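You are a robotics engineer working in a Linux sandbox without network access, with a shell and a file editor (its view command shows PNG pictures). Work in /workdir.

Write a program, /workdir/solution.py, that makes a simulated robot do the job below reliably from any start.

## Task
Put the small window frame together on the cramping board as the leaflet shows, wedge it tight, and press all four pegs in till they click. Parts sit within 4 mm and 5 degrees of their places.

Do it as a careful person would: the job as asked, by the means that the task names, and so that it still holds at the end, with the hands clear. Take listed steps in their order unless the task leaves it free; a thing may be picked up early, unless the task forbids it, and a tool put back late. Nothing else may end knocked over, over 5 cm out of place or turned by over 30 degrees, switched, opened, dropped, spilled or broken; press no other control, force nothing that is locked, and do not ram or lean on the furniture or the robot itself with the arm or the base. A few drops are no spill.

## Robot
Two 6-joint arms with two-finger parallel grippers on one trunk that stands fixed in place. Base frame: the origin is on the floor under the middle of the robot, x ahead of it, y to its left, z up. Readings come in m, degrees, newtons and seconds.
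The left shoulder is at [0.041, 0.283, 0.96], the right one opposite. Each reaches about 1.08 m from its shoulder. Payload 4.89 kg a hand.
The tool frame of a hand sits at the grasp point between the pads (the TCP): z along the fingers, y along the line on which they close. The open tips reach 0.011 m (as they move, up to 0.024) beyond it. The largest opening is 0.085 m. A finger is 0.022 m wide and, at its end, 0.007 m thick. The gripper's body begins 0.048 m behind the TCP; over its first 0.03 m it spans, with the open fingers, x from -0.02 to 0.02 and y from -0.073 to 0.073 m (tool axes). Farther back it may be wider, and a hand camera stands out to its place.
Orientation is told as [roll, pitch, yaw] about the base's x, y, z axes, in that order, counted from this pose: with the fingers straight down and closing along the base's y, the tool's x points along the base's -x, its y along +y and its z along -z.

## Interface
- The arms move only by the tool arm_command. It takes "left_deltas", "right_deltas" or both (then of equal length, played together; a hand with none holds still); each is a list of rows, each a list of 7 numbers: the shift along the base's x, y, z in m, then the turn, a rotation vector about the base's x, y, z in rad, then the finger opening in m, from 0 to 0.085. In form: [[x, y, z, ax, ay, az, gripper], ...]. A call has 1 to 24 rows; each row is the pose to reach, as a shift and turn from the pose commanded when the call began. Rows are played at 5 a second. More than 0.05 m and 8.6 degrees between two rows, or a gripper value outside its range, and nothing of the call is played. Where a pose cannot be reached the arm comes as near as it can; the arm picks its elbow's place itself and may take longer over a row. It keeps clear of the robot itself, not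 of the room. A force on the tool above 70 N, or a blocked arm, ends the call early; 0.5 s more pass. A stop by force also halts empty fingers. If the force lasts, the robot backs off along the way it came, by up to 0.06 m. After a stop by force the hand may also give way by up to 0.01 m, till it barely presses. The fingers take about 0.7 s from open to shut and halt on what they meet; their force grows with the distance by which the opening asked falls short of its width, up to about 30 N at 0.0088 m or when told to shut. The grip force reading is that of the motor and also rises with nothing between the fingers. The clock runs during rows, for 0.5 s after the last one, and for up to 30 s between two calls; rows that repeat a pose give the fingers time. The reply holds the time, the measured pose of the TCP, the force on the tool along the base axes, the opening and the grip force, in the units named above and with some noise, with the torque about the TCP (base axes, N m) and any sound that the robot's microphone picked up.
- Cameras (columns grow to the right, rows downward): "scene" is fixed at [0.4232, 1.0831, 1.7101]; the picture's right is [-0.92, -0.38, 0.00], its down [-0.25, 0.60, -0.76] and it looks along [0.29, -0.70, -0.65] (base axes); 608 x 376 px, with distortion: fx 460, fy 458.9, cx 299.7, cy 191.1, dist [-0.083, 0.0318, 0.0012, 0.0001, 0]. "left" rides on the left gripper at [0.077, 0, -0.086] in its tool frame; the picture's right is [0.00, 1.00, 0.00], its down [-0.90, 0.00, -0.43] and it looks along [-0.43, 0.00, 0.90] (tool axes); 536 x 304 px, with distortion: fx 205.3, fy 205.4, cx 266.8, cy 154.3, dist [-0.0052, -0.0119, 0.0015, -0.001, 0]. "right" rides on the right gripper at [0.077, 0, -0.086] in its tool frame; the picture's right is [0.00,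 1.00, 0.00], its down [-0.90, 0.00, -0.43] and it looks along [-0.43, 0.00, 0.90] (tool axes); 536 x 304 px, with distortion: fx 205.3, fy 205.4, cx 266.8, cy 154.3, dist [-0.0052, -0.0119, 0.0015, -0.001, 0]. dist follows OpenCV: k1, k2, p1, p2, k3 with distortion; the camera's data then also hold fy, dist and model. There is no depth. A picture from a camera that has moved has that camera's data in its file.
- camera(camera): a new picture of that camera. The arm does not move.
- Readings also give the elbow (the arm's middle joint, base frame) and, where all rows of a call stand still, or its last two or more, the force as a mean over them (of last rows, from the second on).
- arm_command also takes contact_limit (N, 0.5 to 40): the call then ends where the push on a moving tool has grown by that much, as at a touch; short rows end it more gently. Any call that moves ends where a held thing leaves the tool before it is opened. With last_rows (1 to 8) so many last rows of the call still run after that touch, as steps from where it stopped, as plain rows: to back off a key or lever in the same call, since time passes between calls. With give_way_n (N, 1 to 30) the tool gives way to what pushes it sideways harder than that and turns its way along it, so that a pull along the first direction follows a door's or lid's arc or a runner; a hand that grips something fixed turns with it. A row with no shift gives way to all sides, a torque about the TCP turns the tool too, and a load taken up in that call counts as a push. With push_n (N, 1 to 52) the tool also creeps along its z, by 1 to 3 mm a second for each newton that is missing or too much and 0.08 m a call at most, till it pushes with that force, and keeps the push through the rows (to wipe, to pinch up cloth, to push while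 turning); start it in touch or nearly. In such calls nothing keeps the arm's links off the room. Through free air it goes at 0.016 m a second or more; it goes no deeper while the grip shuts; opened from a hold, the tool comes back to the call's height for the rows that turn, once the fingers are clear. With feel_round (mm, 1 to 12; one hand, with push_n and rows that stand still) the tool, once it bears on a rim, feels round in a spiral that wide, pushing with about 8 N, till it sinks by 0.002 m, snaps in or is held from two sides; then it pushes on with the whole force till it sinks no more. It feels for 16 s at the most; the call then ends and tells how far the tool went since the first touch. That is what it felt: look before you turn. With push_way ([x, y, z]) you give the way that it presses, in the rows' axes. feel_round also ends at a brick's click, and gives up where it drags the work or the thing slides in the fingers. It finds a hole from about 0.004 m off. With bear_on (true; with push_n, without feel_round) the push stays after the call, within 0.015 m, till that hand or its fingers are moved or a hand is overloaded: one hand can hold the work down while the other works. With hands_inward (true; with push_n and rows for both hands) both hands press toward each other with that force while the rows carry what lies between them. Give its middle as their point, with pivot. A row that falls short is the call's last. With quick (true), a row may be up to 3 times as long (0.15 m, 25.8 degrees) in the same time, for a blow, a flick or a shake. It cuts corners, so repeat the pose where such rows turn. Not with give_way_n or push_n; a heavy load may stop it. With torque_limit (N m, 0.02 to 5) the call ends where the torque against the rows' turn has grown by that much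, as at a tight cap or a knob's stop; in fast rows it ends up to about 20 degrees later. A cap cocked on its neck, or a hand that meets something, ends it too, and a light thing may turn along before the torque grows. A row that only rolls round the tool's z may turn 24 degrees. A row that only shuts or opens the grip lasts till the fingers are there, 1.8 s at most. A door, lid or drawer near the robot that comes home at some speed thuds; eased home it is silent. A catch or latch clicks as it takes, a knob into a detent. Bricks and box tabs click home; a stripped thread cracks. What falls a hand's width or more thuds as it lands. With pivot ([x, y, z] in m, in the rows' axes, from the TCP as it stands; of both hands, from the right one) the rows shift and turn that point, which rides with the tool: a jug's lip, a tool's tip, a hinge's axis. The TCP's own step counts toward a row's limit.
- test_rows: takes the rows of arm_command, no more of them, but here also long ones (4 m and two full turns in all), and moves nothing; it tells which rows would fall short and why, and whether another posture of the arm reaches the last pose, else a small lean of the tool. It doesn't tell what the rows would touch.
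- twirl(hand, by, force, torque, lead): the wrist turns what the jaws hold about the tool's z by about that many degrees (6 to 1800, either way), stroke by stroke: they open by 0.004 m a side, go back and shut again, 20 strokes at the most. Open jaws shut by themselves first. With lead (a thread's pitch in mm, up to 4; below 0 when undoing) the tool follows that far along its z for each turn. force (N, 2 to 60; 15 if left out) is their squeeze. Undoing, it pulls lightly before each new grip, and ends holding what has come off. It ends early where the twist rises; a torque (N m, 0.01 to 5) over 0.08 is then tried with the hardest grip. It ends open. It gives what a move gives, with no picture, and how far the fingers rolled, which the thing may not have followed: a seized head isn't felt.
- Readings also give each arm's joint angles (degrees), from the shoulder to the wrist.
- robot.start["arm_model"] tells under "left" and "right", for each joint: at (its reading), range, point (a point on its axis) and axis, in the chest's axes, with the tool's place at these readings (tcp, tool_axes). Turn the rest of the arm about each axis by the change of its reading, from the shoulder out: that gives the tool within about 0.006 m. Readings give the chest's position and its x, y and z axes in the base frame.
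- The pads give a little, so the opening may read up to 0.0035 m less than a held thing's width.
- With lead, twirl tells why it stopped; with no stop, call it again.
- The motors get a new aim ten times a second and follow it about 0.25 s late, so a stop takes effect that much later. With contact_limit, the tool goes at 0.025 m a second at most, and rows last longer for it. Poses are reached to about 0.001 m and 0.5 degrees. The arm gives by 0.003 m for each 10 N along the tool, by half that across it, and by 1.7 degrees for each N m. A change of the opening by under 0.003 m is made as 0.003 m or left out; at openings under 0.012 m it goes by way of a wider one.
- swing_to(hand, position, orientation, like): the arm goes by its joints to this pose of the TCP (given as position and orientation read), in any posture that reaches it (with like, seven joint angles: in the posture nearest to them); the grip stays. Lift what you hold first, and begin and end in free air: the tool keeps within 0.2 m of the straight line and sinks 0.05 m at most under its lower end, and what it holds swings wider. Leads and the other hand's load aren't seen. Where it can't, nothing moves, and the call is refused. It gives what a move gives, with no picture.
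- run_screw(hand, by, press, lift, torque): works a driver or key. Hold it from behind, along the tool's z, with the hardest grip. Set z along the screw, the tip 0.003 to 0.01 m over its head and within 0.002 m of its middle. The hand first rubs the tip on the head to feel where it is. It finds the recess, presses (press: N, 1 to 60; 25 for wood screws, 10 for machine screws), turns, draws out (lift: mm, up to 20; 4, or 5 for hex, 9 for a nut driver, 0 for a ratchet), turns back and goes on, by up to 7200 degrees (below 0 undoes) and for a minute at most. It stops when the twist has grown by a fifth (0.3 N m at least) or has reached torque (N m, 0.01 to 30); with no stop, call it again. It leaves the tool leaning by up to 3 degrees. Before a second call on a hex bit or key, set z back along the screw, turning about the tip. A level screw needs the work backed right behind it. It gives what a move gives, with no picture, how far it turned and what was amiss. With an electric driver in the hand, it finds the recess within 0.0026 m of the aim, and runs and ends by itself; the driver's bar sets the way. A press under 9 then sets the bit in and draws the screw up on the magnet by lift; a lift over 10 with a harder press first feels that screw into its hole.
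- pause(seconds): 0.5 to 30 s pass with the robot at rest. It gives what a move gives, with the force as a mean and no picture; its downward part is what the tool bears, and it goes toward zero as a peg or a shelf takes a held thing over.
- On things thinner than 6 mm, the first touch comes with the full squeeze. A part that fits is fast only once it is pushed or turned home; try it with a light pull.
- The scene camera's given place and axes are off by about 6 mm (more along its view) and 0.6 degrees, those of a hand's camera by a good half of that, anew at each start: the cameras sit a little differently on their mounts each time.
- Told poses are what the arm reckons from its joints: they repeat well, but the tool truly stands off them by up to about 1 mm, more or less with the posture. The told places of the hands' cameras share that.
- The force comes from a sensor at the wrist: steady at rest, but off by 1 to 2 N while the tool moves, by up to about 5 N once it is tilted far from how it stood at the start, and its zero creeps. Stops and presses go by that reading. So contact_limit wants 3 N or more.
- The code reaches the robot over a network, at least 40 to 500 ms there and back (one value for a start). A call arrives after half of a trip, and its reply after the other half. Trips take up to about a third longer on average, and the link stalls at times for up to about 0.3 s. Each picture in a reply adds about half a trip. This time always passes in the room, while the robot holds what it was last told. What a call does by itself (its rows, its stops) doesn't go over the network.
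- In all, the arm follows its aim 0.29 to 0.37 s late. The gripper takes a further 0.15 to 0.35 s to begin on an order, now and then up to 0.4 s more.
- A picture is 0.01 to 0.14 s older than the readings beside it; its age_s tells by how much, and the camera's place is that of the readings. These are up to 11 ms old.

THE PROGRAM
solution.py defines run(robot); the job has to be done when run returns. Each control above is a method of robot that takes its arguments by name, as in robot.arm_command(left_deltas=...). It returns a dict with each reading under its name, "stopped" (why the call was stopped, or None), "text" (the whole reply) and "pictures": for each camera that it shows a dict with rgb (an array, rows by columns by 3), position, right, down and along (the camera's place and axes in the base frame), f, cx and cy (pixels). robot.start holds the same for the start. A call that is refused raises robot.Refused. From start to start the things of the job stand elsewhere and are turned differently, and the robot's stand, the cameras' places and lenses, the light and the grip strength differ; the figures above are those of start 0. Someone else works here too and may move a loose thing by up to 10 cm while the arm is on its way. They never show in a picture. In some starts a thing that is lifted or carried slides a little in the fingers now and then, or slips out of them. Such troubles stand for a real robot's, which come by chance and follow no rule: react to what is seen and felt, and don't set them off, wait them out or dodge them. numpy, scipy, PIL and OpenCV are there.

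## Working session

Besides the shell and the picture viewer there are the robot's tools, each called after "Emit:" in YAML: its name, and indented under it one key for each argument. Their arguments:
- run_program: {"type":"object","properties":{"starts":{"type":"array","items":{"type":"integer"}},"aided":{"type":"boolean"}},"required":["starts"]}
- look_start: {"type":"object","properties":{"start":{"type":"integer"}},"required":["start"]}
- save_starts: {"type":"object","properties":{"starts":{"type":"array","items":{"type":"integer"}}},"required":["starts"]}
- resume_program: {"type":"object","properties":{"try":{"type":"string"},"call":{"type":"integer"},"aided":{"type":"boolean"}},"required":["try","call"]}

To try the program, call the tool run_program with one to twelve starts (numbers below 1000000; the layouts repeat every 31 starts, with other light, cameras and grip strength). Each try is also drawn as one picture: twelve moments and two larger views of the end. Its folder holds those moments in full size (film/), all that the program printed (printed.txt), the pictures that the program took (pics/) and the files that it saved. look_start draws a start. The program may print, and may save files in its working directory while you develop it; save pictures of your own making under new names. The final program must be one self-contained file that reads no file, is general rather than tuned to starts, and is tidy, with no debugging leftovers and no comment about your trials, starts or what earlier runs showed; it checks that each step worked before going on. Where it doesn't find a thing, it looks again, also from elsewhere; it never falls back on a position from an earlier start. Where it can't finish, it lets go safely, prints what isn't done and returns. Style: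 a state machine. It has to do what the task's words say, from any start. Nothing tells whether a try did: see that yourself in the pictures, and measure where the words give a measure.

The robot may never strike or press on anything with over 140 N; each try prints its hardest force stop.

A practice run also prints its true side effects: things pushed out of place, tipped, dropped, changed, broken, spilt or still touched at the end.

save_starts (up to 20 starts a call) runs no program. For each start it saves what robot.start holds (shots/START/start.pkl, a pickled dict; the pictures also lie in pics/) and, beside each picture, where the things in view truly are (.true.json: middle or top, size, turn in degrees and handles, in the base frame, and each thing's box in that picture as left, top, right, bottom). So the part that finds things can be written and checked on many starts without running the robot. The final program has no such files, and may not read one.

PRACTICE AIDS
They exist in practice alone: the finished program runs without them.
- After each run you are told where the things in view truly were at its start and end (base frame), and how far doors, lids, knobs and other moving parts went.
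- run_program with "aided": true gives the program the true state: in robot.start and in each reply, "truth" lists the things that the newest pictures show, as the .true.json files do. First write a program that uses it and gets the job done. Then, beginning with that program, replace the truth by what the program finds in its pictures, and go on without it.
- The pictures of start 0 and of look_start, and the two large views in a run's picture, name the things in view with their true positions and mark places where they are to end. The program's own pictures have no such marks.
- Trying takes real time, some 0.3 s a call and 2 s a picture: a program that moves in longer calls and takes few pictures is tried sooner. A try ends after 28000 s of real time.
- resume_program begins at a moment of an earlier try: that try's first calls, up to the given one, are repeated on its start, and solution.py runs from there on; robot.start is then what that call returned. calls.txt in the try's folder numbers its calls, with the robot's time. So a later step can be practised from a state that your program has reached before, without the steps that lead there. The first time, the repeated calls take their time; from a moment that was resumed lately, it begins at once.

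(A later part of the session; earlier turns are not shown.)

```bash
cd /workdir; cat src/80*.py
```

```text
# ---------------------------------------------------------------- the leaflet's steps

class Step:
    """One part's place in the board's frame, where it is first put down, and the state that seats it."""

    def __init__(self, name, shape, place, seat, lanes=()):
        self.name, self.shape, self.place, self.seat, self.lanes = name, shape, place, seat, lanes
        self.done, self.tries = False, 0

    def misfit(self, thing, board):
        """How far the thing is from the place, along the board's axes, and by what angle."""
        seen = inv(board.pose) @ thing.pose
        alike = seen[:3, 0] @ self.place[:3, 0]
        return seen[:3, 3] - self.place[:3, 3], np.degrees(np.arccos(min(abs(alike) if self.shape is RAIL else alike, 1.0)))

    def has_arrived(self, thing, board):
        """Whether the thing is at the place, or on the way from where it is put down."""
        offset, angle = self.misfit(thing, board)
        offsets = np.array([np.zeros(3)] + [lane[:3, 3] - self.place[:3, 3] for lane in self.lanes])
        margin = [0.018, 0.018, 0.005] if self.lanes else [0.005, 0.005, 0.02]
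        return angle < 28.0 and (offset > offsets.min(0) - margin).all() and (offset < offsets.max(0) + margin).all()


def leaflet_steps():
    sides = (("left", 1), ("right", -1))
    return ([Step("far stile", STILE, frame(0.105, 0.0, 0.015, 90.0), "square_up",
                  [frame(x, -0.018, 0.015, 90.0) for x in (0.07, 0.04, 0.0)])]
            + [Step(f"{name} rail", RAIL, frame(0.03, 0.095 * side, 0.015), "slide_in", [frame(-0.025, 0.095 * side, 0.015)])
               for name, side in sides]
            + [Step("near stile", STILE, frame(-0.045, 0.0, 0.015, -90.0), "slide_in", [frame(-0.1, 0.0, 0.015, -90.0)])]
            + [Step(f"{name} dog", DOG, frame(-0.0975, 0.085 * side, 0.01) @ STANDING, "press_in") for name, side in sides]
            + [Step(f"{name} wedge", WEDGE, frame(-0.075, 0.085 * side, 0.012, -94.57), "drive_wedge",
                    [frame(x, 0.085 * side - 0.068, 0.012, yaw) for x, yaw in ((-0.095, -108.0), (-0.098, -110.0))])
               for name, side in sides]
            + [Step(f"{row} {name} peg", PEG, frame(x, 0.095 * side, 0.029) @ STANDING, "press_in")
               for row, x in (("far", 0.1), ("near", -0.04)) for name, side in sides])


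# ---------------------------------------------------------------- the job

# Where each camera looks to be calibrated: a spot of the board, the distance and the yaw, for the left arm.
CALIBRATION = [(0.0, 0.03, 0.33, 0.0), (-0.02, 0.0, 0.28, -80.0), (-0.07, 0.08, 0.2, 0.0), (-0.02, 0.13, 0.28, 80.0)]
# Spots of the bench to look at, in the board's frame.
SURVEY = {"left": [(-0.07, 0.42), (0.1, 0.5), (0.22, 0.3)], "right": [(-0.07, -0.33), (0.1, -0.38), (0.23, -0.2)]}
SEARCH = list(itertools.product((-0.1, 0.04, 0.18), np.arange(-0.45, 0.61, 0.15))) + [(0.3, y) for y in (-0.4, 0.4, 0.55)]
WEDGE_BITE = 0.003                              # a wedge is tight this far past its drawn place
TRIES = 10


class Job:
    """The state machine: each state does its work and returns the next one."""

    def __init__(self, robot):
        self.arms = [Arm(robot, "left"), Arm(robot, "right")]
        self.steps = leaflet_steps()
        self.scene = self.planner = self.step = self.part = None
        self.troubles = 0

    def run(self):
        state = self.find_board
        while state:
            try:
                state = state()
            except Trouble as trouble:
                print(f"{self.step.name if self.step else 'survey'}: {trouble}")
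                self.troubles += 1
                state = self.recover if self.troubles < 4 * TRIES and self.scene else self.finish

    # ------------------------------------------------------------ moving and looking

    def travel(self, arm, pose, opening=None, rest=1):
        for other in self.arms:
            if other is not arm and not other.parked:
                other.follow(self.planner.route(other, other.home))
        self.arm, corners = arm, self.planner.route(arm, pose)
        if opening is not None and abs(opening - arm.opening) > 0.002:
            arm.move(corners[0], rest=0)
            arm.opening = opening
        arm.follow(corners, rest=rest)

    def look_at(self, spot, distance, arms=None, yaw=None):
        plan = self.planner.viewpoint(spot, distance, arms or self.arms, yaw)
        if not plan:
            raise Trouble("there is no place to look from")
        self.travel(plan.arm, plan.start, OPEN, rest=2)
        return plan.arm.look()

    def approach(self, thing, make_plan, *mates):
        """Goes to just short of the plan's start, looks at the thing, and plans anew from what it sees."""
        plan = make_plan()
        for attempt in range(3):
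            if not plan:
                break
            axis = tool_frames(plan.start)[:3, 2]
            lookout = shifted(plan.start, -axis * max(0.05, (plan.start[2] - OVER_ALL) / axis[2]))
            self.travel(plan.arm, lookout, OPEN, rest=2)
            if thing not in self.scene.refresh(plan.arm.look(), thing, self.scene.host(thing), *mates):
                if thing in self.scene.things:
                    self.scene.forget(thing)
                raise Trouble(f"the {thing.shape.name} is not where it was")
            before, plan = plan, make_plan()
            if plan and plan.arm is before.arm and (attempt or norm(plan.start[:3] - before.start[:3]) < 0.02):
                return plan
        raise Trouble(f"there is no way to get at the {thing.shape.name}")

    def come_down(self, plan):
        """Lowers the hand to the plan's start."""
        arm = plan.arm
        self.travel(arm, np.r_[plan.start[:2], max(plan.start[2], OVER_ALL - 0.015), plan.start[3:]])
        arm.set_fingers(plan.opening)
        if arm.move(plan.start, step=0.005, touch=5.0):
            raise Trouble("the fingers came down on something")

    def rise(self, arm, away=np.zeros(3)):
        """Lifts the empty hand clear of the work."""
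        back = shifted(arm.aim, away)
        arm.follow([back, np.r_[back[:2], max(back[2], OVER_ALL - 0.015), back[3:]]], step=0.015, rest=0)

    def withdraw(self, arm, away=np.zeros(3)):
        """Lifts the empty hand clear and looks at what it has done."""
        self.rise(arm, away)
        arm.shift(-0.03 * arm.tool[:3, 2], step=0.015, rest=0)
        arm.set_fingers(OPEN)
        return self.scene.refresh(arm.look(), self.part)

    def grip(self, thing, plan):
        arm = plan.arm
        self.come_down(plan)
        arm.set_fingers(plan.width - 0.01)
        if not -0.006 < arm.width - plan.width < 0.003:
            raise Trouble(f"the grip on the {thing.shape.name} is not right")
        before = thing.pose
        seen = self.scene.refresh(arm.look(), thing)
        self.note("grip", round(arm.width * 1000, 1), thing in seen, thing.note, np.round((thing.middle - before[:3, 3]) * 1000, 1))
        if thing not in self.scene.things:
            raise Trouble(f"the {thing.shape.name} has been moved")
        arm.held, arm.grasp = thing, inv(arm.tool) @ thing.pose

    def let_go(self, arm, pose=None):
        thing, arm.held = arm.held, None
        arm.set_fingers(arm.width + 0.008)
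        if pose is not None:
            thing.pose = pose

    def steady(self, arm, goal_of, trust, *targets):
        """Looks how the thing sits in the fingers, and returns the tool pose that puts it at its goal."""
        thing, view = arm.held, arm.look()
        self.scene.refresh(view, *targets)
        before, others = thing.pose, self.scene.others(thing)
        axes = frame(*carry(arm.tool, [0.0, 0.0, 0.015]), arm.pose[3])
        tried = [(support(thing, [view], others)[0] + trust, thing.pose)]
        for slide, turn in ((0.0, 0.0), (0.005, 0.0), (0.0, 8.0), (0.0, -8.0)):
            trial = Thing(thing.shape, axes @ frame(z=-slide, pitch=turn) @ inv(axes) @ before)
            fit(trial, [view], others, IN_HAND, axes, (8.0, 4.0, 2.5, 1.5, 1.0))
            tried.append((support(trial, [view], others)[0], trial.pose))
        share, pose = max(tried, key=lambda each: each[0])
        if share > 0.5:
            thing.pose, arm.grasp = pose, inv(arm.tool) @ pose
        self.note("steady", np.round([each[0] for each in tried], 2), np.round((inv(axes)[:3, :3] @ (pose - before)[:3, 3]) * 1000, 1),
                  np.round(Rotation.from_matrix(inv(axes)[:3, :3] @ pose[:3, :3] @ before[:3, :3].T @ axes[:3, :3]).as_rotvec(degrees=True), 1))
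        goal = goal_of()
        turn = np.eye(4)
        if thing.shape in ROUND:
            turn[:3, :3] = Rotation.align_vectors([goal[:3, 0]], [thing.axis])[0].as_matrix()
        else:
            turn[:3, :3] = goal[:3, :3] @ thing.pose[:3, :3].T
        for share in (1.0, 0.5, 0.0):
            part = nudge(np.r_[0.0, 0.0, 0.0, share * Rotation.from_matrix(turn[:3, :3]).as_rotvec(degrees=True)])
            end = tool_poses(frame(*goal[:3, 3]) @ part @ frame(*-thing.middle) @ arm.tool)
            if np.isfinite(self.planner.strain(arm, end[None])[0]):
                return end
        raise Trouble(f"the {thing.shape.name} sits askew in the fingers")

    def note(self, *words):
        pass

    # ------------------------------------------------------------ states

    def find_board(self):
        for arm in self.arms:
            arm.opening = OPEN
            arm.follow([np.r_[arm.aim[0] - 0.02, arm.home[1], max(arm.aim[2], arm.home[2]), arm.aim[3:]], arm.home])
        for x, y in ((0.7, 0.08), (0.7, 0.3), (0.62, 0.0), (0.8, 0.15)):
            self.arm.move(np.array([x, y, 1.05, 0.0, 5.0, 0.0]), rest=2)
            board = board_in(self.arm.look())
            if board:
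                self.scene = Scene(board)
                self.planner = Planner(self.scene, self.arms)
                return self.survey
        raise Trouble("the board is not to be seen")

    def survey(self):
        scene, views = self.scene, []
        for arm in self.arms:
            own = [self.look_at(scene.on_board(x, y * arm.side)[:3, 3], distance, [arm], yaw * arm.side)
                   for x, y, distance, yaw in CALIBRATION]
            calibrate(arm, own, scene.board, [])
            views += own + [self.look_at(scene.on_board(x, y, BENCH_Z - BOARD_Z)[:3, 3], 0.33, [arm], 0.0)
                            for x, y in SURVEY[arm.name]]
        fit(scene.board, views, [], FIXED, reaches=(1.5, 1.0))
        scene.surveyed = scene.board.pose
        leaflet = leaflet_in(views, scene.board)
        if not leaflet:
            raise Trouble("the leaflet is not to be seen")
        scene.things = [leaflet]
        scene.complete(views)
        return self.choose

    def search(self):
        """Looks over the bench, from the nearest spots on, till nothing is missing."""
        scene, views = self.scene, []
        spots = [scene.on_board(x, y, BENCH_Z - BOARD_Z)[:3, 3] for x, y in SEARCH]
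        for spot in [np.r_[scene.last_loss[:2], BENCH_Z]] + sorted(spots, key=lambda each: norm(each - scene.last_loss)):
            if self.planner.viewpoint(spot, 0.24, self.arms):
                views.append(self.look_at(spot, 0.24))
                scene.refresh(views[-1])
                if len(views) > 1:
                    scene.complete(views[-4:])
                if not scene.missing():
                    return self.choose
        self.troubles += TRIES
        raise Trouble("not to be found: " + ", ".join(shape.name for shape in scene.missing()))

    def choose(self):
        """Takes up the first of the leaflet's steps that is not done."""
        if self.scene.missing():
            return self.search
        for self.step in self.steps:
            step, self.part = self.step, self.part_at(self.step)
            step.done = bool(self.part) and self.is_seated(step, self.part)
            if not step.done:
                step.tries += 1
                if step.tries > TRIES:
                    return self.finish
                return getattr(self, step.seat) if self.part else self.bring
        return self.finish

    def part_at(self, step):
        return next((thing for thing in self.scene.all(step.shape) if step.has_arrived(thing, self.scene.board)), None)

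    def is_seated(self, step, part):
        offset, angle = step.misfit(part, self.scene.board)
        leeway = 2.0 if self.steps[6].done and step.done or step.tries > 5 else 1.0
        if step.shape is PEG:
            return part.clicked
        if step.shape is RAIL and self.steps[3].done:
            return True
        if step.shape is DOG:
            return offset[2] < 0.003
        if step.shape is WEDGE:
            return offset[1] > WEDGE_BITE - 0.0012 * leeway and abs(offset[0]) < 0.003
        return abs(offset[:2]).max() < 0.0016 * leeway and angle < 1.2 * leeway

    def hole(self, step):
        """The pose of a dog or peg in its hole, by where the hole was last seen."""
        place = self.scene.board.pose @ step.place
        if step.shape is PEG:
            place = min((stile.pose @ frame(x, y, 0.015) @ STANDING for stile in self.scene.all(STILE) for x, y in STILE_HOLES),
                        key=lambda pose: norm(pose[:3, 3] - place[:3, 3]))
        return place

    def bring(self):
        """Takes a free part and puts it in its hole, or down where it is slid home from."""
        step, scene, planner = self.step, self.scene, self.planner
        taken = [self.part_at(other) for other in self.steps]
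        free = [thing for thing in scene.all(step.shape) if thing not in taken]
        free = [thing for thing in free if scene.floor(thing.middle) == BOARD_Z] or free

        def goals(thing):
            places = planner.vacant(thing, [scene.board.pose @ lane for lane in step.lanes], 0.002) if step.lanes \
                else [self.hole(step)]
            return [pose for place in places for pose in likenesses(step.shape, place)]

        for method in (planner.transfer, planner.stopover):
            plans = {thing: method(thing, goals(thing)) for thing in free}
            plan = cheapest(plans.values())
            if plan:
                self.part = next(thing for thing in free if plans[thing] is plan)
                self.plan = self.approach(self.part, lambda: method(self.part, goals(self.part)))
                self.note("plan", self.plan.arm.name, method.__name__, round(self.plan.cost, 1), np.round(self.plan.start, 3), np.round(self.plan.end, 3))
                self.grip(self.part, self.plan)
                return self.insert if method == planner.transfer and not step.lanes else self.put_down
        raise Trouble(f"there is no way to bring a {step.shape.name}")

    def carry_over(self, hover):
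        arm = self.plan.arm
        arm.shift(0.02 * UP, step=0.01, rest=0)
        self.travel(arm, shifted(self.plan.end, hover * UP), rest=2)
        return arm

    def put_down(self):
        arm, goal = self.carry_over(0.012), self.plan.goal
        end = self.steady(arm, lambda: goal, 0.08)
        arm.move(shifted(end, 0.01 * UP), step=0.01)
        arm.move(shifted(end, -0.002 * UP), step=0.002, touch=4.0)
        if arm.pose[2] > end[2] + 0.007:
            raise Trouble(f"the {self.part.shape.name} came down on something")
        self.let_go(arm, goal)
        self.withdraw(arm)
        return self.choose

    def insert(self):
        step, part = self.step, self.part
        depth = 0.025 if part.shape is PEG else 0.02
        arm = self.carry_over(depth + 0.014)
        for trust in (0.25, 0.05, 0.0):
            end = self.steady(arm, lambda: self.hole(step), trust, *self.scene.all(STILE))
            arm.move_exactly(shifted(end, (depth + 0.008) * UP))
            arm.move(shifted(end, 0.002 * UP), step=0.003, touch=8.0)
            self.note("insert", round((arm.pose[2] - end[2]) * 1000, 1), arm.force)
            if arm.pose[2] > end[2] + depth - 0.012:
                touched = arm.pose[2]
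                arm.feel_for_hole()
                self.note("feel", np.round((arm.pose - end)[:3] * 1000, 1), arm.force, arm.robot.last["text"][:300])
                end[2] += max(0.0, touched - end[2] - depth)
            if arm.pose[2] < end[2] + depth - 0.012:
                self.let_go(arm, self.hole(step))
                self.withdraw(arm)
                return self.choose
            arm.move(shifted(end, (depth + 0.014) * UP), step=0.005, rest=2)
        raise Trouble(f"the {part.shape.name} did not go into its hole")

    def square_up(self):
        """Pushes the far stile against the fence, or along it against the end stop."""
        stile, board = self.part, self.scene.board

        def plan():
            offset, angle = self.step.misfit(stile, board)
            if abs(offset[0]) > 0.0015 or angle > 1.0 or offset[1] > 0.0:
                return self.planner.push(stile, carry(stile.pose, [0.0, 0.02, 0.0]), board.pose[:3, 0], 0.003 - offset[0], 0.06)
            return self.planner.push(stile, carry(stile.pose, [-0.15, 0.0, 0.0]), board.pose[:3, 1], 0.003 - offset[1])

        push = self.approach(stile, plan)
        self.come_down(push)
        way = unit(push.end[:3] - push.start[:3])
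        self.drive(push.arm, shifted(push.end, 0.006 * way), 8.0)
        offset, _ = self.step.misfit(stile, board)
        stile.pose = board.pose @ frame(y=offset[1] * (push.opening > 0)) @ self.step.place
        self.withdraw(push.arm, -0.008 * way)
        return self.choose

    def drive(self, arm, end, force):
        """Moves straight on to the end, slowly over the last stretch, till that force builds up."""
        way, distance = unit(end[:3] - arm.aim[:3]), norm(end[:3] - arm.aim[:3])
        stopped = distance > 0.02 and arm.move(shifted(end, -0.016 * way), step=0.005, rest=0, touch=force)
        stopped = stopped or arm.move(end, step=0.002, touch=force)
        self.note("drive", stopped, np.round((arm.pose - end)[:3] * 1000, 1), arm.force)
        return stopped

    def mated(self):
        """The pose in which the part sits in the joints of the parts before it, as they were last seen."""
        far, *rails = (self.part_at(step) for step in self.steps[:3])
        if self.part.shape is RAIL:
            pose = far.pose @ inv(self.steps[0].place) @ self.step.place
            return pose if pose[:3, 0] @ self.part.axis > 0 else pose @ frame(yaw=180.0)
        along = unit(sum(rail.axis * np.sign(rail.axis[0]) for rail in rails))
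        return frame(*(rails[0].middle + rails[1].middle) / 2 - 0.075 * along, heading(rails[0].middle - rails[1].middle) - 180.0)

    def slide_in(self):
        """Slides a rail into the far stile, or the near stile on to both rails."""
        part = self.part
        plan = self.approach(part, lambda: self.planner.transfer(part, [self.mated()]), *self.scene.all(RAIL))
        goal, way = self.mated(), self.scene.board.pose[:3, 0]
        self.grip(part, plan)
        arm, left = plan.arm, (goal[:3, 3] - part.middle) @ way
        end = tool_poses(goal @ inv(arm.grasp))
        if left > 0.035:
            arm.move(shifted(end, -max(left - 0.01, 0.036) * way), step=0.004, touch=10.0)
        self.drive(arm, shifted(end, 0.006 * way), 15.0)
        short = max(0.0, (end[:3] - arm.pose[:3]) @ way)
        self.let_go(arm, frame(*-short * way) @ goal)
        self.withdraw(arm)
        return self.choose

    def drive_wedge(self):
        """Pushes the wedge in between its dog and the near stile, and watches it till it is tight."""
        wedge, board = self.part, self.scene.board
        tight = board.pose @ frame(y=WEDGE_BITE) @ self.step.place

        def plan():
            butt, home = (carry(pose, [0.05, 0.0, 0.0]) for pose in (wedge.pose, tight))
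            return self.planner.push(wedge, butt, unit(home - butt) if norm(home - butt) > 0.02 else board.pose[:3, 1], norm(home - butt))

        push = self.approach(wedge, plan)
        arm, way = push.arm, unit(push.end[:3] - push.start[:3])
        self.note("push", arm.name, np.round(push.start, 3), np.round(push.end, 3))
        self.come_down(push)
        self.drive(arm, shifted(push.end, -0.005 * way), 10.0)
        wedge.pose = frame(*arm.pose[:3] - push.end[:3]) @ tight
        for _ in range(4):
            seen = self.scene.refresh(arm.look(), wedge)
            left = WEDGE_BITE - self.step.misfit(wedge, board)[0][1]
            self.note("wedge left", wedge in seen, wedge.note, round(left * 1000, 1))
            if wedge not in seen or left < 0.0005 or arm.shift(left * board.pose[:3, 1], step=0.001, rest=2, touch=10.0):
                break
            wedge.pose = frame(*left * board.pose[:3, 1]) @ wedge.pose
        self.withdraw(arm, -0.008 * way)
        return self.choose

    def press_in(self):
        """Presses a peg down till it clicks, or a dog till it sits on its shoulder."""
        part = self.part
        reach = part.shape.corners[0][:, 0].max()
        press = self.approach(part, lambda: self.planner.press(part, part.middle + reach * part.axis, -0.002 * UP))
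        arm, clicks = press.arm, press.arm.clicks
        self.come_down(press)
        unloaded = arm.force[2]
        arm.shift(-0.03 * UP, step=0.002, touch=4.0)
        floor = self.hole(self.step)[2, 3] - part.middle[2] + press.end[2] - 0.006
        while arm.clicks == clicks and arm.force[2] - unloaded < (48.0 if part.shape is PEG else 10.0) and arm.pose[2] > floor:
            arm.shift(-0.004 * UP, step=0.002, rest=2)
        self.note("press", arm.clicks - clicks, np.round(press.start[3:]), arm.force, round((arm.pose[2] - floor - 0.006) * 1000, 1))
        part.clicked, part.pose = arm.clicks > clicks, self.hole(self.step)
        self.withdraw(arm)
        return self.choose

    def recover(self):
        """Gets the hand empty and clear, and looks at the spot where the trouble was."""
        arm = self.arm
        if arm.held and arm.width > arm.opening + 0.003:
            arm.shift(-0.1 * UP, step=0.004, touch=4.0)
            self.let_go(arm)
        elif arm.held:
            self.scene.forget(arm.held)
            arm.held = None
        elif arm.width > arm.opening + 0.003:
            arm.set_fingers(arm.width + 0.008)
        self.rise(arm)
        if not self.scene.things:
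            return self.survey
        if self.part and self.planner.viewpoint(self.part.middle, 0.22, [arm]):
            self.scene.refresh(self.look_at(self.part.middle, 0.22, [arm]), self.part)
        return self.choose

    def finish(self):
        for arm in self.arms:
            try:
                if self.planner and not arm.parked:
                    arm.follow(self.planner.route(arm, arm.home))
            except Trouble as trouble:
                print(f"the {arm.name} arm stays where it is: {trouble}")
        undone = [step.name for step in self.steps if not step.done]
        print("Not done: " + ", ".join(undone) if undone else "The frame is together, wedged and pegged.")


def run(robot):
    Job(robot).run()
```

```bash
cd /workdir; cat src/70*.py
```

```text
# ---------------------------------------------------------------- planning

# Where along its length each part may be taken, the best place first.
HOLDS = {STILE: (0.0, 0.02, -0.02, 0.04, -0.04, 0.06, -0.06), RAIL: (0.0, 0.015, -0.015, 0.03, -0.03),
         WEDGE: (0.012, 0.024, 0.0, 0.036, -0.012), DOG: (0.017, 0.01, 0.022), PEG: (0.014, 0.018)}
OVER_ALL = 0.855                                # with the TCP this high, the fingers pass over every part
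TILTS = np.arange(-60.0, 56.0, 5.0)
# Spots of the bench, in the board's frame, where a part may be put down to be taken anew.
STOPOVERS = [(x, y) for y in (0.27, -0.27, 0.36, -0.36) for x in (-0.1, 0.0)]
PAD_POINT = 0.008                               # the middle of a grip lies this far back from the fingertips


class Plan:
    """A way for one arm to take a thing at one tool pose and to leave it at another."""

    def __init__(self, cost, arm, start, end=None, opening=OPEN, width=None, goal=None):
        self.cost, self.arm, self.start, self.end = cost, arm, start, end
        self.opening, self.width, self.goal = opening, width, goal


def cheapest(plans):
    return min(filter(None, plans), key=lambda plan: plan.cost, default=None)


def grips(thing, floor):
    """Tool poses that take the thing, the width between the pads at each, and how poor a hold it is."""
    shape, axis, rounded, upright = thing.shape, thing.axis, thing.shape in ROUND, thing.upright
    yaws = np.arange(-180.0, 180.0, 15.0) if upright else heading(axis) + np.array([0.0, 180.0])
    rank, yaw, tilt, extra = combinations(range(len(HOLDS[shape])), yaws, TILTS,
                                          [0.0] if rounded else [0.0, 0.005, 0.01, 0.014, 0.017])
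    along = np.take(HOLDS[shape], rank)
    _, across, height = shape.size
    width = np.full(len(along), across)
    if shape is WEDGE:
        width = 0.02 + 0.16 * (along + PAD)
    if shape is DOG and not upright:
        first = rank == 0
        along, yaw = np.r_[along, 0.0 * along[first]], np.r_[yaw, yaw[first] + 90.0]
        width, rank = np.r_[width, np.full(first.sum(), 0.06)], np.r_[rank, rank[first] + 3]
        tilt, extra = np.r_[tilt, tilt[first]], np.r_[extra, extra[first]]
    line = thing.middle + along[:, None] * axis
    to_tip = PAD_POINT * np.cos(np.radians(tilt))
    to_corner = to_tip + PAD * abs(np.sin(np.radians(tilt)))
    rise = np.maximum(0.0, floor + (0.002 if rounded else 0.005) + to_corner - line[:, 2]) + extra
    poses = np.c_[line + rise[:, None] * UP, yaw, tilt, np.zeros(len(yaw))]
    poses[:, :3] -= tool_frames(poses)[:, :3, 2] * (tip_reach(width) - PAD_POINT)[:, None]
    bite = height / 2 - rise + to_tip
    cost = 0.3 * rank + (0.0 if rounded else 3.0 * ramp(bite, 0.018, 0.005) ** 2)
    keep = rounded | (bite > 0.0055)
    return poses[keep], width[keep], cost[keep]


def likenesses(shape, pose):
    """The poses in which a thing of that shape fills the same room as in this one."""
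    if shape in ROUND:
        return [pose @ frame(roll=spin) for spin in np.arange(0.0, 360.0, 5.0)]
    return [pose @ frame(yaw=yaw) for yaw in ((0.0, 180.0) if shape is RAIL else (0.0,))]


def fingertips(poses, opening, rise=0.0):
    """The corners of the fingers at each pose, up to that height over their ends."""
    tip = tip_reach(opening)
    pieces = [box(-PAD, PAD, -opening / 2 - thick, opening / 2 + thick, tip - max(rise, back), tip - back)
              for thick, back in ((0.0065, 0.0), (0.0125, 0.007)) if back <= rise]
    frames = tool_frames(poses)
    return np.vstack([carry(piece, CUBE) for piece in pieces]) @ frames[:, :3, :3].transpose(0, 2, 1) + frames[:, None, :3, 3]


class Planner:
    """Chooses grips, pushes, routes and viewpoints that are in reach and touch nothing else."""

    def __init__(self, scene, arms):
        self.scene, self.arms = scene, arms

    @staticmethod
    def strain(arm, poses):
        """How awkward each pose is for the arm; infinite where it, or the air above it, is out of reach."""
        posture, above = (Posture(arm.side, tool_frames(poses + [0, 0, rise, 0, 0, 0])) for rise in (0.0, 0.05))
        cost = (1.5 * ramp(above.stretch, 0.785, 0.811) + (poses[:, 4] / 35.0) ** 2 + 0.4 * ramp(poses[:, 4], 0.0, -30.0)
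                + 0.5 * (posture.twist / 168.0) ** 2 + 0.4 * arm.parked)
        return np.where(posture.in_reach & above.in_reach, cost, np.inf)

    @staticmethod
    def room(arm, poses, opening, obstacles, load=None):
        """The gap between the obstacles and the arm, with its load, at each pose."""
        frames = tool_frames(poses)
        pieces = gripper_boxes(opening) if load is None else np.vstack([gripper_boxes(opening), load])
        return clearance(np.concatenate([frames[:, None] @ pieces, Posture(arm.side, frames).boxes()], 1), obstacles)

    def crowding(self, arm, poses, openings, thing, poses_of_thing):
        """How close the hand comes to other things, and its body to the thing itself; infinite if it touches."""
        gap, obstacles = np.zeros(len(poses)), self.scene.obstacles(thing)
        relative = inv(poses_of_thing) @ tool_frames(poses)
        for opening in np.unique(openings):
            same = openings == opening
            gap[same] = np.minimum(self.room(arm, poses[same], opening, obstacles),
                                   clearance(relative[same][:, None] @ gripper_boxes(opening)[4:], thing.shape.boxes))
        return np.where(gap > 0.0012, 3.0 * ramp(gap, 0.006, 0.001) ** 2, np.inf)

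    def takes(self, arm, thing):
        """The grips that this arm can make on the thing where it lies: poses, widths, openings and costs."""
        poses, widths, costs = grips(thing, self.scene.floor(thing.middle))
        costs = costs + self.strain(arm, poses)
        index, slack = combinations(np.flatnonzero(np.isfinite(costs)), [0.008, 0.004, 0.002])
        poses, widths, openings = poses[index], widths[index], widths[index] + 2 * slack
        costs = costs[index] + 2.0 * ramp(slack, 0.008, 0.002) ** 2 + self.crowding(arm, poses, openings, thing, thing.pose)
        order = [i for i in np.argsort(costs) if np.isfinite(costs[i])]
        order = np.array(order, int)[np.sort(np.unique(index[order], return_index=True)[1])]
        return poses[order], widths[order], openings[order], costs[order]

    def vacant(self, thing, poses, margin):
        """Those of the poses at which the thing would keep that margin from all that it doesn't rest on."""
        raised = np.array([frame(z=margin + 0.001) @ pose @ thing.shape.boxes for pose in poses])
        gaps = clearance(raised, self.scene.obstacles(thing), 2 * margin)
        return [pose for pose, gap in zip(poses, gaps) if gap > margin]

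    def transfer(self, thing, goals, takes=None):
        """The best plan that takes the thing to one of the goal poses, or None."""
        best = None
        for arm in self.arms if len(goals) else ():
            starts, widths, openings, costs = takes[arm] if takes else self.takes(arm, thing)
            grip, goal = combinations(np.arange(len(starts)), np.arange(len(goals)))
            ends = tool_poses(np.array(goals)[goal] @ inv(thing.pose) @ tool_frames(starts)[grip])
            total = np.where((abs(ends[:, 4]) < 61.0) & (abs(ends[:, 5]) < 3.0), costs[grip] + self.strain(arm, ends), np.inf)
            order = np.argsort(total)[:min(np.isfinite(total).sum(), 3000)]
            for batch in np.split(order, range(100, len(order), 300)) if len(order) else ():
                if best and total[batch[0]] >= best.cost:
                    break
                full = total[batch] + self.crowding(arm, ends[batch], widths[grip[batch]] + 0.006, thing,
                                                    np.array(goals)[goal[batch]])
                i, cost = batch[full.argmin()], full.min()
                if np.isfinite(cost):
                    best = cheapest([best, Plan(cost, arm, starts[grip[i]], ends[i], openings[grip[i]],
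                                                widths[grip[i]], goals[goal[i]])])
        return best

    def stopover(self, thing, goals):
        """The best plan that puts the thing down where it can be taken to one of the goals, or None."""
        takes = {arm: self.takes(arm, thing) for arm in self.arms}
        rests = [frame(z=thing.middle[2] - self.scene.floor(thing.middle)) @ STANDING] if thing.upright else \
            [frame(yaw=yaw) @ RESTS[thing.shape][-1][0] for yaw in np.arange(0.0, 360.0, 45.0)]
        spots = self.vacant(thing, [self.scene.on_board(x, y, BENCH_Z - BOARD_Z) @ rest
                                    for x, y in STOPOVERS for rest in rests], 0.02)
        lying, plans = thing.pose, []
        for spot in spots if any(len(poses) for poses, *_ in takes.values()) else ():
            first = self.transfer(thing, likenesses(thing.shape, spot), takes)
            if first and not any(plan.cost < first.cost + 1.0 for plan in plans):
                thing.pose = spot
                second = self.transfer(thing, goals)
                thing.pose = lying
                if second:
                    first.cost += second.cost
                    plans.append(first)
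        return cheapest(plans)

    def touches(self, thing, starts, ends, opening, costs=0.0):
        """The best of the straight strokes from starts to ends, for whichever arm, or None."""
        plans = []
        for arm in self.arms:
            cost = costs + np.maximum(self.strain(arm, starts), self.strain(arm, ends))
            gap = np.min([self.room(arm, poses, opening, self.scene.obstacles(thing))
                          for poses in (starts, (starts + ends) / 2, ends)], 0)
            gap = np.minimum(gap, clearance(tool_frames(starts)[:, None] @ gripper_boxes(opening), thing.boxes))
            cost = np.where(gap > 0.0012, cost + 3.0 * ramp(gap, 0.005, 0.001) ** 2, np.inf)
            if np.isfinite(cost.min()):
                plans.append(Plan(cost.min(), arm, starts[cost.argmin()], ends[cost.argmin()], opening))
        return cheapest(plans)

    def push(self, thing, spot, way, travel, opening=0.0):
        """A plan that pushes the thing along the level way, with the fingertips at that spot of its side."""
        turns, tilts, asides = combinations([0.0, 180.0] if opening else [0.0, 90.0, 180.0, 270.0], TILTS, [0.0, 0.003, -0.003])
        poses = np.c_[np.zeros((len(turns), 3)), heading(way) + turns, tilts, np.zeros(len(turns))]
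        top, floor, aside = thing.corners[:, 2].max(), self.scene.floor(thing.middle), np.cross(UP, way)
        ends, fingers = fingertips(poses, opening), fingertips(poses, opening, top - floor - 0.008)
        poses[:, :3] = (np.r_[spot[:2], floor + 0.006] - np.outer(ends[..., 2].min(1), UP)
                        - np.outer((fingers @ way).max(1), way) + np.outer(asides - (ends @ aside).mean(1), aside))
        return self.touches(thing, shifted(poses, -0.008 * way), shifted(poses, travel * way), opening,
                            100.0 * abs(asides) + 0.3 * (turns % 180 == 0))

    def press(self, thing, spot, travel):
        """A plan that brings the lowest edge of the shut fingers down on that spot of the thing's top."""
        yaws, tilts = combinations(np.arange(-180.0, 180.0, 15.0), TILTS)
        poses = np.c_[np.zeros((len(yaws), 3)), yaws, tilts, np.zeros(len(yaws))]
        edge = np.c_[np.sign(tilts) * (PAD - 0.001), np.zeros(len(yaws)), np.full(len(yaws), tip_reach(0.0))]
        poses[:, :3] = spot - (tool_frames(poses)[:, :3, :3] @ edge[:, :, None])[..., 0]
        return self.touches(thing, shifted(poses, 0.008 * UP), shifted(poses, travel), 0.0)

    def route(self, arm, goal):
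        """The corners of the lowest clear way to the goal."""
        start, goal = arm.aim, arm.unwound(goal)
        low = self.scene.obstacles(arm.held, post=False)
        tall = np.vstack([self.scene.post()] + [other.boxes() for other in self.arms if other is not arm])
        load = arm.grasp @ arm.held.shape.boxes if arm.held else None
        opening = max(arm.opening, min(arm.width, OPEN))

        def is_clear(corners):
            poses = path_through(corners, 0.015, 6.0)
            return (Posture(arm.side, tool_frames(poses[2:])).in_reach.all()
                    and self.room(arm, poses, opening, low, load).min() > (0.018 if arm.held else 0.012)
                    and self.room(arm, poses, opening, tall, load).min() > 0.0005)

        lowest = max(min(start[2], goal[2]), 0.0 if arm.held else OVER_ALL)
        heights = lowest + np.array([0, 1, 2, 3, 4, 5, 6, 8, 10, 13, 16, 20]) * 0.01
        dice = np.random.default_rng(0)
        for attempt in range(20 * len(heights)):
            first, last = (np.r_[pose[:2], max(pose[2], heights[attempt % len(heights)]), pose[3:]] for pose in (start, goal))
            middle = (first + last) / 2
            inward = np.r_[middle[:2] + 0.12 * unit(np.array([0.55, 0.1 * arm.side]) - middle[:2]), middle[2]]
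            ways = [[], [np.r_[first[:3], last[3:]]], [np.r_[last[:3], first[3:]]], [np.r_[inward, first[3:]], np.r_[inward, last[3:]]]]
            if attempt >= len(heights):
                detours = [first, last] + dice.normal(size=(2, 2, 6)) * [0.06, 0.1, 0.0, 15.0, 0.0, 0.0]
                ways = [[detours[0, 0]], [detours[0, 1]], list(detours[1])]
            for via in ways:
                if is_clear([first, *via, last]):
                    return [first, *via, last, goal]
        raise Trouble("there is no clear way for the arm")

    def viewpoint(self, spot, distance, arms, yaw=None):
        """The arm and the pose from which its camera best sees the spot at about that distance."""
        yaws, tilts, farther = combinations(np.arange(-90.0, 91.0, 15.0), np.arange(-10.0, 41.0, 5.0), [0.0, 0.03, 0.06, 0.12])
        poses = np.c_[np.zeros((len(yaws), 3)), yaws, tilts, np.zeros(len(yaws))]
        sight = LENS + (distance + farther)[:, None] * unit(np.array([-0.25, 0.0, 1.0]))
        poses[:, :3] = spot - (tool_frames(poses)[:, :3, :3] @ sight[:, :, None])[..., 0]
        plans = []
        for arm in arms:
            cost = self.strain(arm, poses) + 20.0 * farther + (0.0 if yaw is None else ((yaws - yaw) / 20.0) ** 2)
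            cost[self.room(arm, poses, OPEN, self.scene.obstacles()) < 0.025] = np.inf
            if np.isfinite(cost.min()):
                plans.append(Plan(cost.min(), arm, poses[cost.argmin()]))
        return cheapest(plans)
```

```bash
cd /workdir; cat src/10*.py src/20*.py src/30*.py
```

```text
"""Builds the small window frame on the cramping board, wedges it and presses its pegs home.

The hand cameras are calibrated on the board, the parts are found by fitting their edges, and
every grip, push and route is checked against a box model of the arms and the bench. Lengths
are in metres, angles in degrees. A tool pose is (x, y, z, yaw, tilt, roll).
"""
import itertools

import cv2
import numpy as np
from numpy.linalg import inv, norm
from scipy.spatial.transform import Rotation

BENCH_Z = 0.740
BOARD_Z = 0.762
UP = np.array([0.0, 0.0, 1.0])
CUBE = np.array(list(itertools.product((-1.0, 1.0), repeat=3)))
FINGERS_DOWN = np.diag([-1.0, 1.0, -1.0])


class Trouble(Exception):
    """A step went wrong in a way that a fresh look and another try may put right."""


# ---------------------------------------------------------------- geometry

def frame(x=0.0, y=0.0, z=0.0, yaw=0.0, pitch=0.0, roll=0.0):
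    result = np.eye(4)
    result[:3, :3] = Rotation.from_euler("xyz", [roll, pitch, yaw], degrees=True).as_matrix()
    result[:3, 3] = x, y, z
    return result


def nudge(change):
    """The frame for a small shift and a rotation vector in degrees."""
    result = np.eye(4)
    result[:3, :3] = cv2.Rodrigues(np.radians(change[3:]))[0]
    result[:3, 3] = change[:3]
    return result


def carry(transform, points):
    return np.asarray(points) @ transform[:3, :3].T + transform[:3, 3]


def unit(vectors):
    return vectors / np.maximum(norm(vectors, axis=-1, keepdims=True), 1e-9)


def wrap(angle):
    return (angle + 180.0) % 360.0 - 180.0


def heading(vector):
    return np.degrees(np.arctan2(vector[..., 1], vector[..., 0]))


def ramp(value, low, high):
    return np.clip((value - low) / (high - low), 0.0, 1.0)


def combinations(*choices):
    """One column for each list of choices, running through all their combinations."""
    return [grid.ravel() for grid in np.meshgrid(*choices, indexing="ij")]


def tool_frames(poses):
    poses = np.asarray(poses, float)
    flat = poses.reshape(-1, 6)
    frames = np.tile(np.eye(4), (len(flat), 1, 1))
    if len(flat):
        turns = Rotation.from_euler("ZXY", flat[:, [3, 5, 4]] * [1, 1, -1], degrees=True)
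        frames[:, :3, :3] = turns.as_matrix() @ FINGERS_DOWN
        frames[:, :3, 3] = flat[:, :3]
    return frames.reshape(poses.shape[:-1] + (4, 4))


def tool_poses(frames):
    """Yaw and roll are those of the closing line, and tilt leans the fingers about that line."""
    closing = frames[..., :3, 1]
    yaw = wrap(heading(closing) - 90.0)
    roll = np.degrees(np.arcsin(np.clip(closing[..., 2], -1.0, 1.0)))
    tilt = np.degrees(np.arctan2(-frames[..., 2, 0], -frames[..., 2, 2]))
    return np.concatenate([frames[..., :3, 3], np.stack([yaw, tilt, roll], -1)], -1)


def shifted(pose, shift):
    return np.asarray(pose) + np.r_[shift, 0.0, 0.0, 0.0]


def box(x0, x1, y0, y1, z0, z1):
    """A box, as the map that stretches the cube from -1 to 1 over it."""
    result = np.diag([abs(x1 - x0) / 2, abs(y1 - y0) / 2, abs(z1 - z0) / 2, 1.0])
    result[:3, 3] = (x0 + x1) / 2, (y0 + y1) / 2, (z0 + z1) / 2
    return result


def beams(starts, ends, side, radius):
    """Square boxes round the lines from starts to ends."""
    half = (ends - starts) / 2
    boxes = np.tile(np.eye(4), (len(starts), 1, 1))
    boxes[:, :3] = np.stack([half, side * radius, np.cross(unit(half), side) * radius, starts + half], -1)
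    return boxes


def clearance(boxes, obstacles, enough=0.03):
    """The least gap between each row of boxes and the obstacles, by separating axes."""
    least = np.full(boxes.shape[:-2], enough)
    spans, middles = boxes[..., :3, :3], boxes[..., :3, 3]
    for obstacle in obstacles:
        half = norm(obstacle[:3, :3], axis=0)
        axes = (obstacle[:3, :3] / half).T
        offset = middles - obstacle[:3, 3]
        gap = (abs(offset @ axes.T) - half - abs(axes @ spans).sum(-1)).max(-1)
        near = gap < least
        if near.any():
            own = unit(spans[near].transpose(0, 2, 1))
            tests = np.concatenate([own, unit(np.cross(own[:, :, None], axes).reshape(-1, 9, 3))], 1)
            apart = (abs(tests @ offset[near][:, :, None])[..., 0] - abs(tests @ spans[near]).sum(-1)
                     - abs(tests @ obstacle[:3, :3]).sum(-1))
            least[near] = np.minimum(least[near], np.maximum(gap[near], apart.max(-1)))
    return least.min(-1)


# ---------------------------------------------------------------- shapes

def oblong(x0, x1, y0, y1):
    return [(x0, y0), (x1, y0), (x1, y1), (x0, y1)]


def circle(x, y, radius, sides=16):
    turn = np.linspace(0.0, 2 * np.pi, sides, endpoint=False)
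    return np.c_[x + radius * np.cos(turn), y + radius * np.sin(turn)]


def level(outline, z):
    return np.c_[outline, np.full(len(outline), z)]


def prism(outline, z0, z1):
    return level(outline, z0), level(outline, z1)


def turned(x0, radius0, x1, radius1):
    """A cylinder or a blunt cone along x."""
    return tuple(np.roll(level(circle(0.0, 0.0, radius, 24), x), 1, axis=1)
                 for x, radius in ((x0, radius0), (x1, radius1)))


class Shape:
    """Convex solids, each spanned between two outlines, and the rims of holes in their faces."""

    def __init__(self, name, solids, rims=(), spacing=0.004, boxes=None):
        self.name = name
        self.corners = [np.vstack(solid) for solid in solids]
        self.size = np.ptp(self.corners[0], axis=0)
        self.boxes = np.array(boxes or [box(*np.c_[c.min(0), c.max(0)].ravel()) for c in self.corners])
        self.planes = []
        edges, skin = [], []
        for low, high in solids:
            middle = (low.mean(0) + high.mean(0)) / 2
            sides = unit(np.cross(np.roll(low, -1, 0) - low, high - low))
            sides *= np.sign(((low - middle) * sides).sum(1))[:, None]
            top = unit(high.mean(0) - middle)
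            normals, anchors = np.vstack([sides, top, -top]), np.vstack([low, high[0], low[0]])
            self.planes.append(np.c_[normals, -(normals * anchors).sum(1)])
            for i in range(len(low)):
                edges += [(low[i - 1], low[i], sides[i - 1], -top, 0), (high[i - 1], high[i], sides[i - 1], top, 0),
                          (low[i], high[i], sides[i - 1], sides[i], 1 if len(low) > 8 else 0)]
            skin += [middle + 0.6 * (share * low + (1 - share) * high - middle) for share in (0.0, 0.5, 1.0)]
        for rim, normal in rims:
            edges += [(rim[i - 1], rim[i], normal, normal, 2) for i in range(len(rim))]
        samples = []
        for start, end, one, other, style in edges:
            count = max(1, round(norm(end - start) / spacing))
            samples += [np.r_[start + (end - start) * (i + 0.5) / count, unit(end - start), one, other, style]
                        for i in range(count)]
        self.points, self.tangents, self.one, self.other, style = np.split(np.array(samples), [3, 6, 9, 12], 1)
        self.is_smooth, self.is_rim = style[:, 0] == 1, style[:, 0] == 2
        self.inside = np.vstack(skin)

    def edges_seen_from(self, eye):
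        sight = unit(eye - self.points)
        one, other = (sight * self.one).sum(1), (sight * self.other).sum(1)
        facing = np.where(self.is_smooth, one * other < 0, np.maximum(one, other) > 0.25 * self.is_rim)
        return np.flatnonzero(facing & (abs((sight * self.tangents).sum(1)) < 0.95))


def holes(places, radius, z):
    return [(level(circle(x, y, radius), z), UP) for x, y in places]


def mortise(x):
    return level(oblong(x - 0.0155, x + 0.0155, -0.0055, 0.0055), 0.02)[:, [0, 2, 1]], np.array([0.0, 1.0, 0.0])


def tenon(way):
    outline = [(0.055, -0.015), (0.079, -0.015), (0.085, -0.012), (0.085, 0.012), (0.079, 0.015), (0.055, 0.015)]
    return prism(np.array(outline) * way, -0.005, 0.005)


DOG_HOLES = [(-0.0975, 0.085), (-0.0975, -0.085)]
STILE_HOLES = [(0.095, 0.005), (-0.095, 0.005)]
BLOCK_HOLES = [(x, -0.024) for x in (-0.066, -0.022, 0.022, 0.066)]

BOARD = Shape("board",
              [prism(oblong(-0.15, 0.15, -0.18, 0.18), BENCH_Z - BOARD_Z, 0.0),
               prism(oblong(0.125, 0.15, -0.18, 0.18), 0.0, 0.022), prism(oblong(0.07, 0.125, 0.15, 0.18), 0.0, 0.022)],
              holes(DOG_HOLES, 0.008, 0.0) + holes(itertools.product((-0.135, 0.03), (-0.165, 0.165)), 0.004, 0.0),
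              spacing=0.01)
LEAFLET = Shape("leaflet", [prism(oblong(0.0, 0.305, -0.21, 0.21), -0.002, 0.0)], spacing=0.01)
BLOCK = Shape("peg block", [prism(oblong(-0.09, 0.09, -0.0475, 0.0475), -0.012, 0.012)],
              holes([(-0.04, 0.024), (0.04, 0.024)], 0.008, 0.012))
STILE = Shape("stile", [prism(oblong(-0.15, 0.15, -0.02, 0.02), -0.015, 0.015)],
              holes(STILE_HOLES, 0.005, 0.015) + [mortise(-0.095), mortise(0.095)], spacing=0.006)
RAIL = Shape("rail", [prism(oblong(-0.055, 0.055, -0.022, 0.022), -0.015, 0.015), tenon(1), tenon(-1)],
             holes([(-0.07, 0.0), (0.07, 0.0)], 0.0053, 0.005))
WEDGE = Shape("wedge", [prism([(-0.05, -0.006), (0.05, -0.014), (0.05, 0.014), (-0.05, 0.006)], -0.012, 0.012)],
              spacing=0.003, boxes=[frame(y=0.01 * way, yaw=4.57 * way) @ box(-0.05, 0.05, 0.0, -0.012 * way, -0.012, 0.012)
                                    for way in (1, -1)])
DOG = Shape("dog", [turned(-0.01, 0.012, 0.03, 0.012), turned(-0.027, 0.0077, -0.01, 0.0077),
                    turned(-0.03, 0.0055, -0.027, 0.0077)], spacing=0.0025,
            boxes=[frame(roll=spin) @ box(-0.01, 0.03, -0.012, 0.012, -0.005, 0.005) for spin in (0, 45, 90, 135)]
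            + [box(-0.03, -0.01, -0.0077, 0.0077, -0.0077, 0.0077)])
PEG = Shape("peg", [turned(-0.016, 0.005, 0.025, 0.005), turned(-0.025, 0.0025, -0.016, 0.005)], spacing=0.002)
ROUND = (DOG, PEG)


class Thing:
    """A shape at the pose where it was last seen."""

    def __init__(self, shape, pose):
        self.shape, self.pose, self.clicked = shape, pose, False

    @property
    def middle(self):
        return self.pose[:3, 3]

    @property
    def axis(self):
        return self.pose[:3, 0]

    @property
    def upright(self):
        return abs(self.axis[2]) > 0.8

    @property
    def boxes(self):
        return self.pose @ self.shape.boxes

    @property
    def corners(self):
        return carry(self.pose, np.vstack(self.shape.corners))

    def hides(self, points, eye):
        """Which of the points lie behind or in this thing, as seen from the eye."""
        back = inv(self.pose)
        points, eye = carry(back, points), carry(back, eye)
        hidden = np.zeros(len(points), bool)
        for planes in self.shape.planes:
            here = points @ planes[:, :3].T + planes[:, 3] + 0.0006
            there = planes[:, :3] @ eye + planes[:, 3] + 0.0006
            share = here / np.where(abs(here - there) < 1e-9, 1e-9, here - there)
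            enters = np.where(here > 0, np.where(there < 0, share, 2.0), 0.0).max(1)
            leaves = np.where((here <= 0) & (there > 0), share, 1.0).min(1)
            hidden |= enters < leaves
        return hidden


# ---------------------------------------------------------------- the robot's shape

OPEN = 0.085
PAD = 0.011                                     # half the width of a finger
LENS = np.array([0.077, 0.0, -0.086])           # the camera, in the tool frame
UPPER_ARM, FOREARM, INBOARD, WRIST_LINK, WRIST_TO_TCP = 0.425, 0.392, 0.134, 0.1, 0.242


def tip_reach(opening):
    """How far the fingertips stand beyond the TCP."""
    return np.sqrt(0.0575 ** 2 - (opening / 2 - 0.0055) ** 2) - 0.033


def gripper_boxes(opening):
    """The tips and the fingers first, then the knuckles, the linkage, the body and the camera."""
    tip, inner = tip_reach(opening), opening / 2
    pieces = [(PAD, inner + 0.0065, tip - 0.007, tip), (PAD, inner + 0.0125, tip - 0.042, tip - 0.007),
              (0.015, min(inner + 0.04, 0.075), -0.05, tip - 0.04)]
    return np.array([box(-half, half, way * inner, way * outer, z0, z1)
                     for half, outer, z0, z1 in pieces for way in (1, -1)]
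                    + [box(-0.022, 0.022, -0.075, 0.075, -0.1, -0.046), box(-0.062, 0.045, -0.045, 0.045, -0.16, -0.08),
                       box(0.04, 0.106, -0.025, 0.025, -0.125, -0.074)])


class Posture:
    """The elbow-up posture of one arm for each of many tool frames."""

    def __init__(self, side, frames):
        self.side, self.frames = side, frames
        self.shoulder = np.array([0.06, 0.42 * side, 0.96])
        self.axis = frames[:, :3, 2]
        self.wrist = frames[:, :3, 3] - WRIST_TO_TCP * self.axis
        out = self.wrist - self.shoulder
        swing = np.arctan2(out[:, 1], out[:, 0]) + side * np.arcsin(INBOARD / np.maximum(norm(out[:, :2], axis=1), 0.2))
        self.ahead = np.c_[np.cos(swing), np.sin(swing), np.zeros(len(swing))]
        self.across = np.cross(UP, self.ahead)
        self.link = unit(np.cross(self.axis, self.across))
        out = out - WRIST_LINK * self.link
        self.run, self.rise = (out * self.ahead).sum(1), out[:, 2]
        self.stretch = np.hypot(self.run, self.rise)
        self.twist = np.degrees(np.arccos(np.clip(-(frames[:, :3, 0] * self.link).sum(1), -1.0, 1.0)))
        self.in_reach = (self.stretch < 0.811) & (self.stretch > 0.25) & (self.twist < 168.0)

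    def boxes(self):
        """The forearm and the three wrist housings, with a margin."""
        stretch = np.minimum(self.stretch, UPPER_ARM + FOREARM)
        lift = np.arctan2(self.rise, self.run) + np.arccos(
            np.clip((UPPER_ARM ** 2 + stretch ** 2 - FOREARM ** 2) / (2 * UPPER_ARM * stretch), -1.0, 1.0))
        elbow = self.shoulder + UPPER_ARM * (np.cos(lift)[:, None] * self.ahead + np.sin(lift)[:, None] * UP)
        inner = self.wrist - WRIST_LINK * self.link
        outward = self.side * self.across
        outer = inner + INBOARD * outward
        return np.stack([beams(elbow, outer, self.across, 0.05),
                         beams(inner, outer + 0.06 * outward, self.link, 0.055),
                         beams(inner - 0.065 * self.link, self.wrist, self.across, 0.055),
                         beams(self.wrist - 0.07 * self.axis, self.wrist + 0.1 * self.axis, self.link, 0.055)], 1)
```

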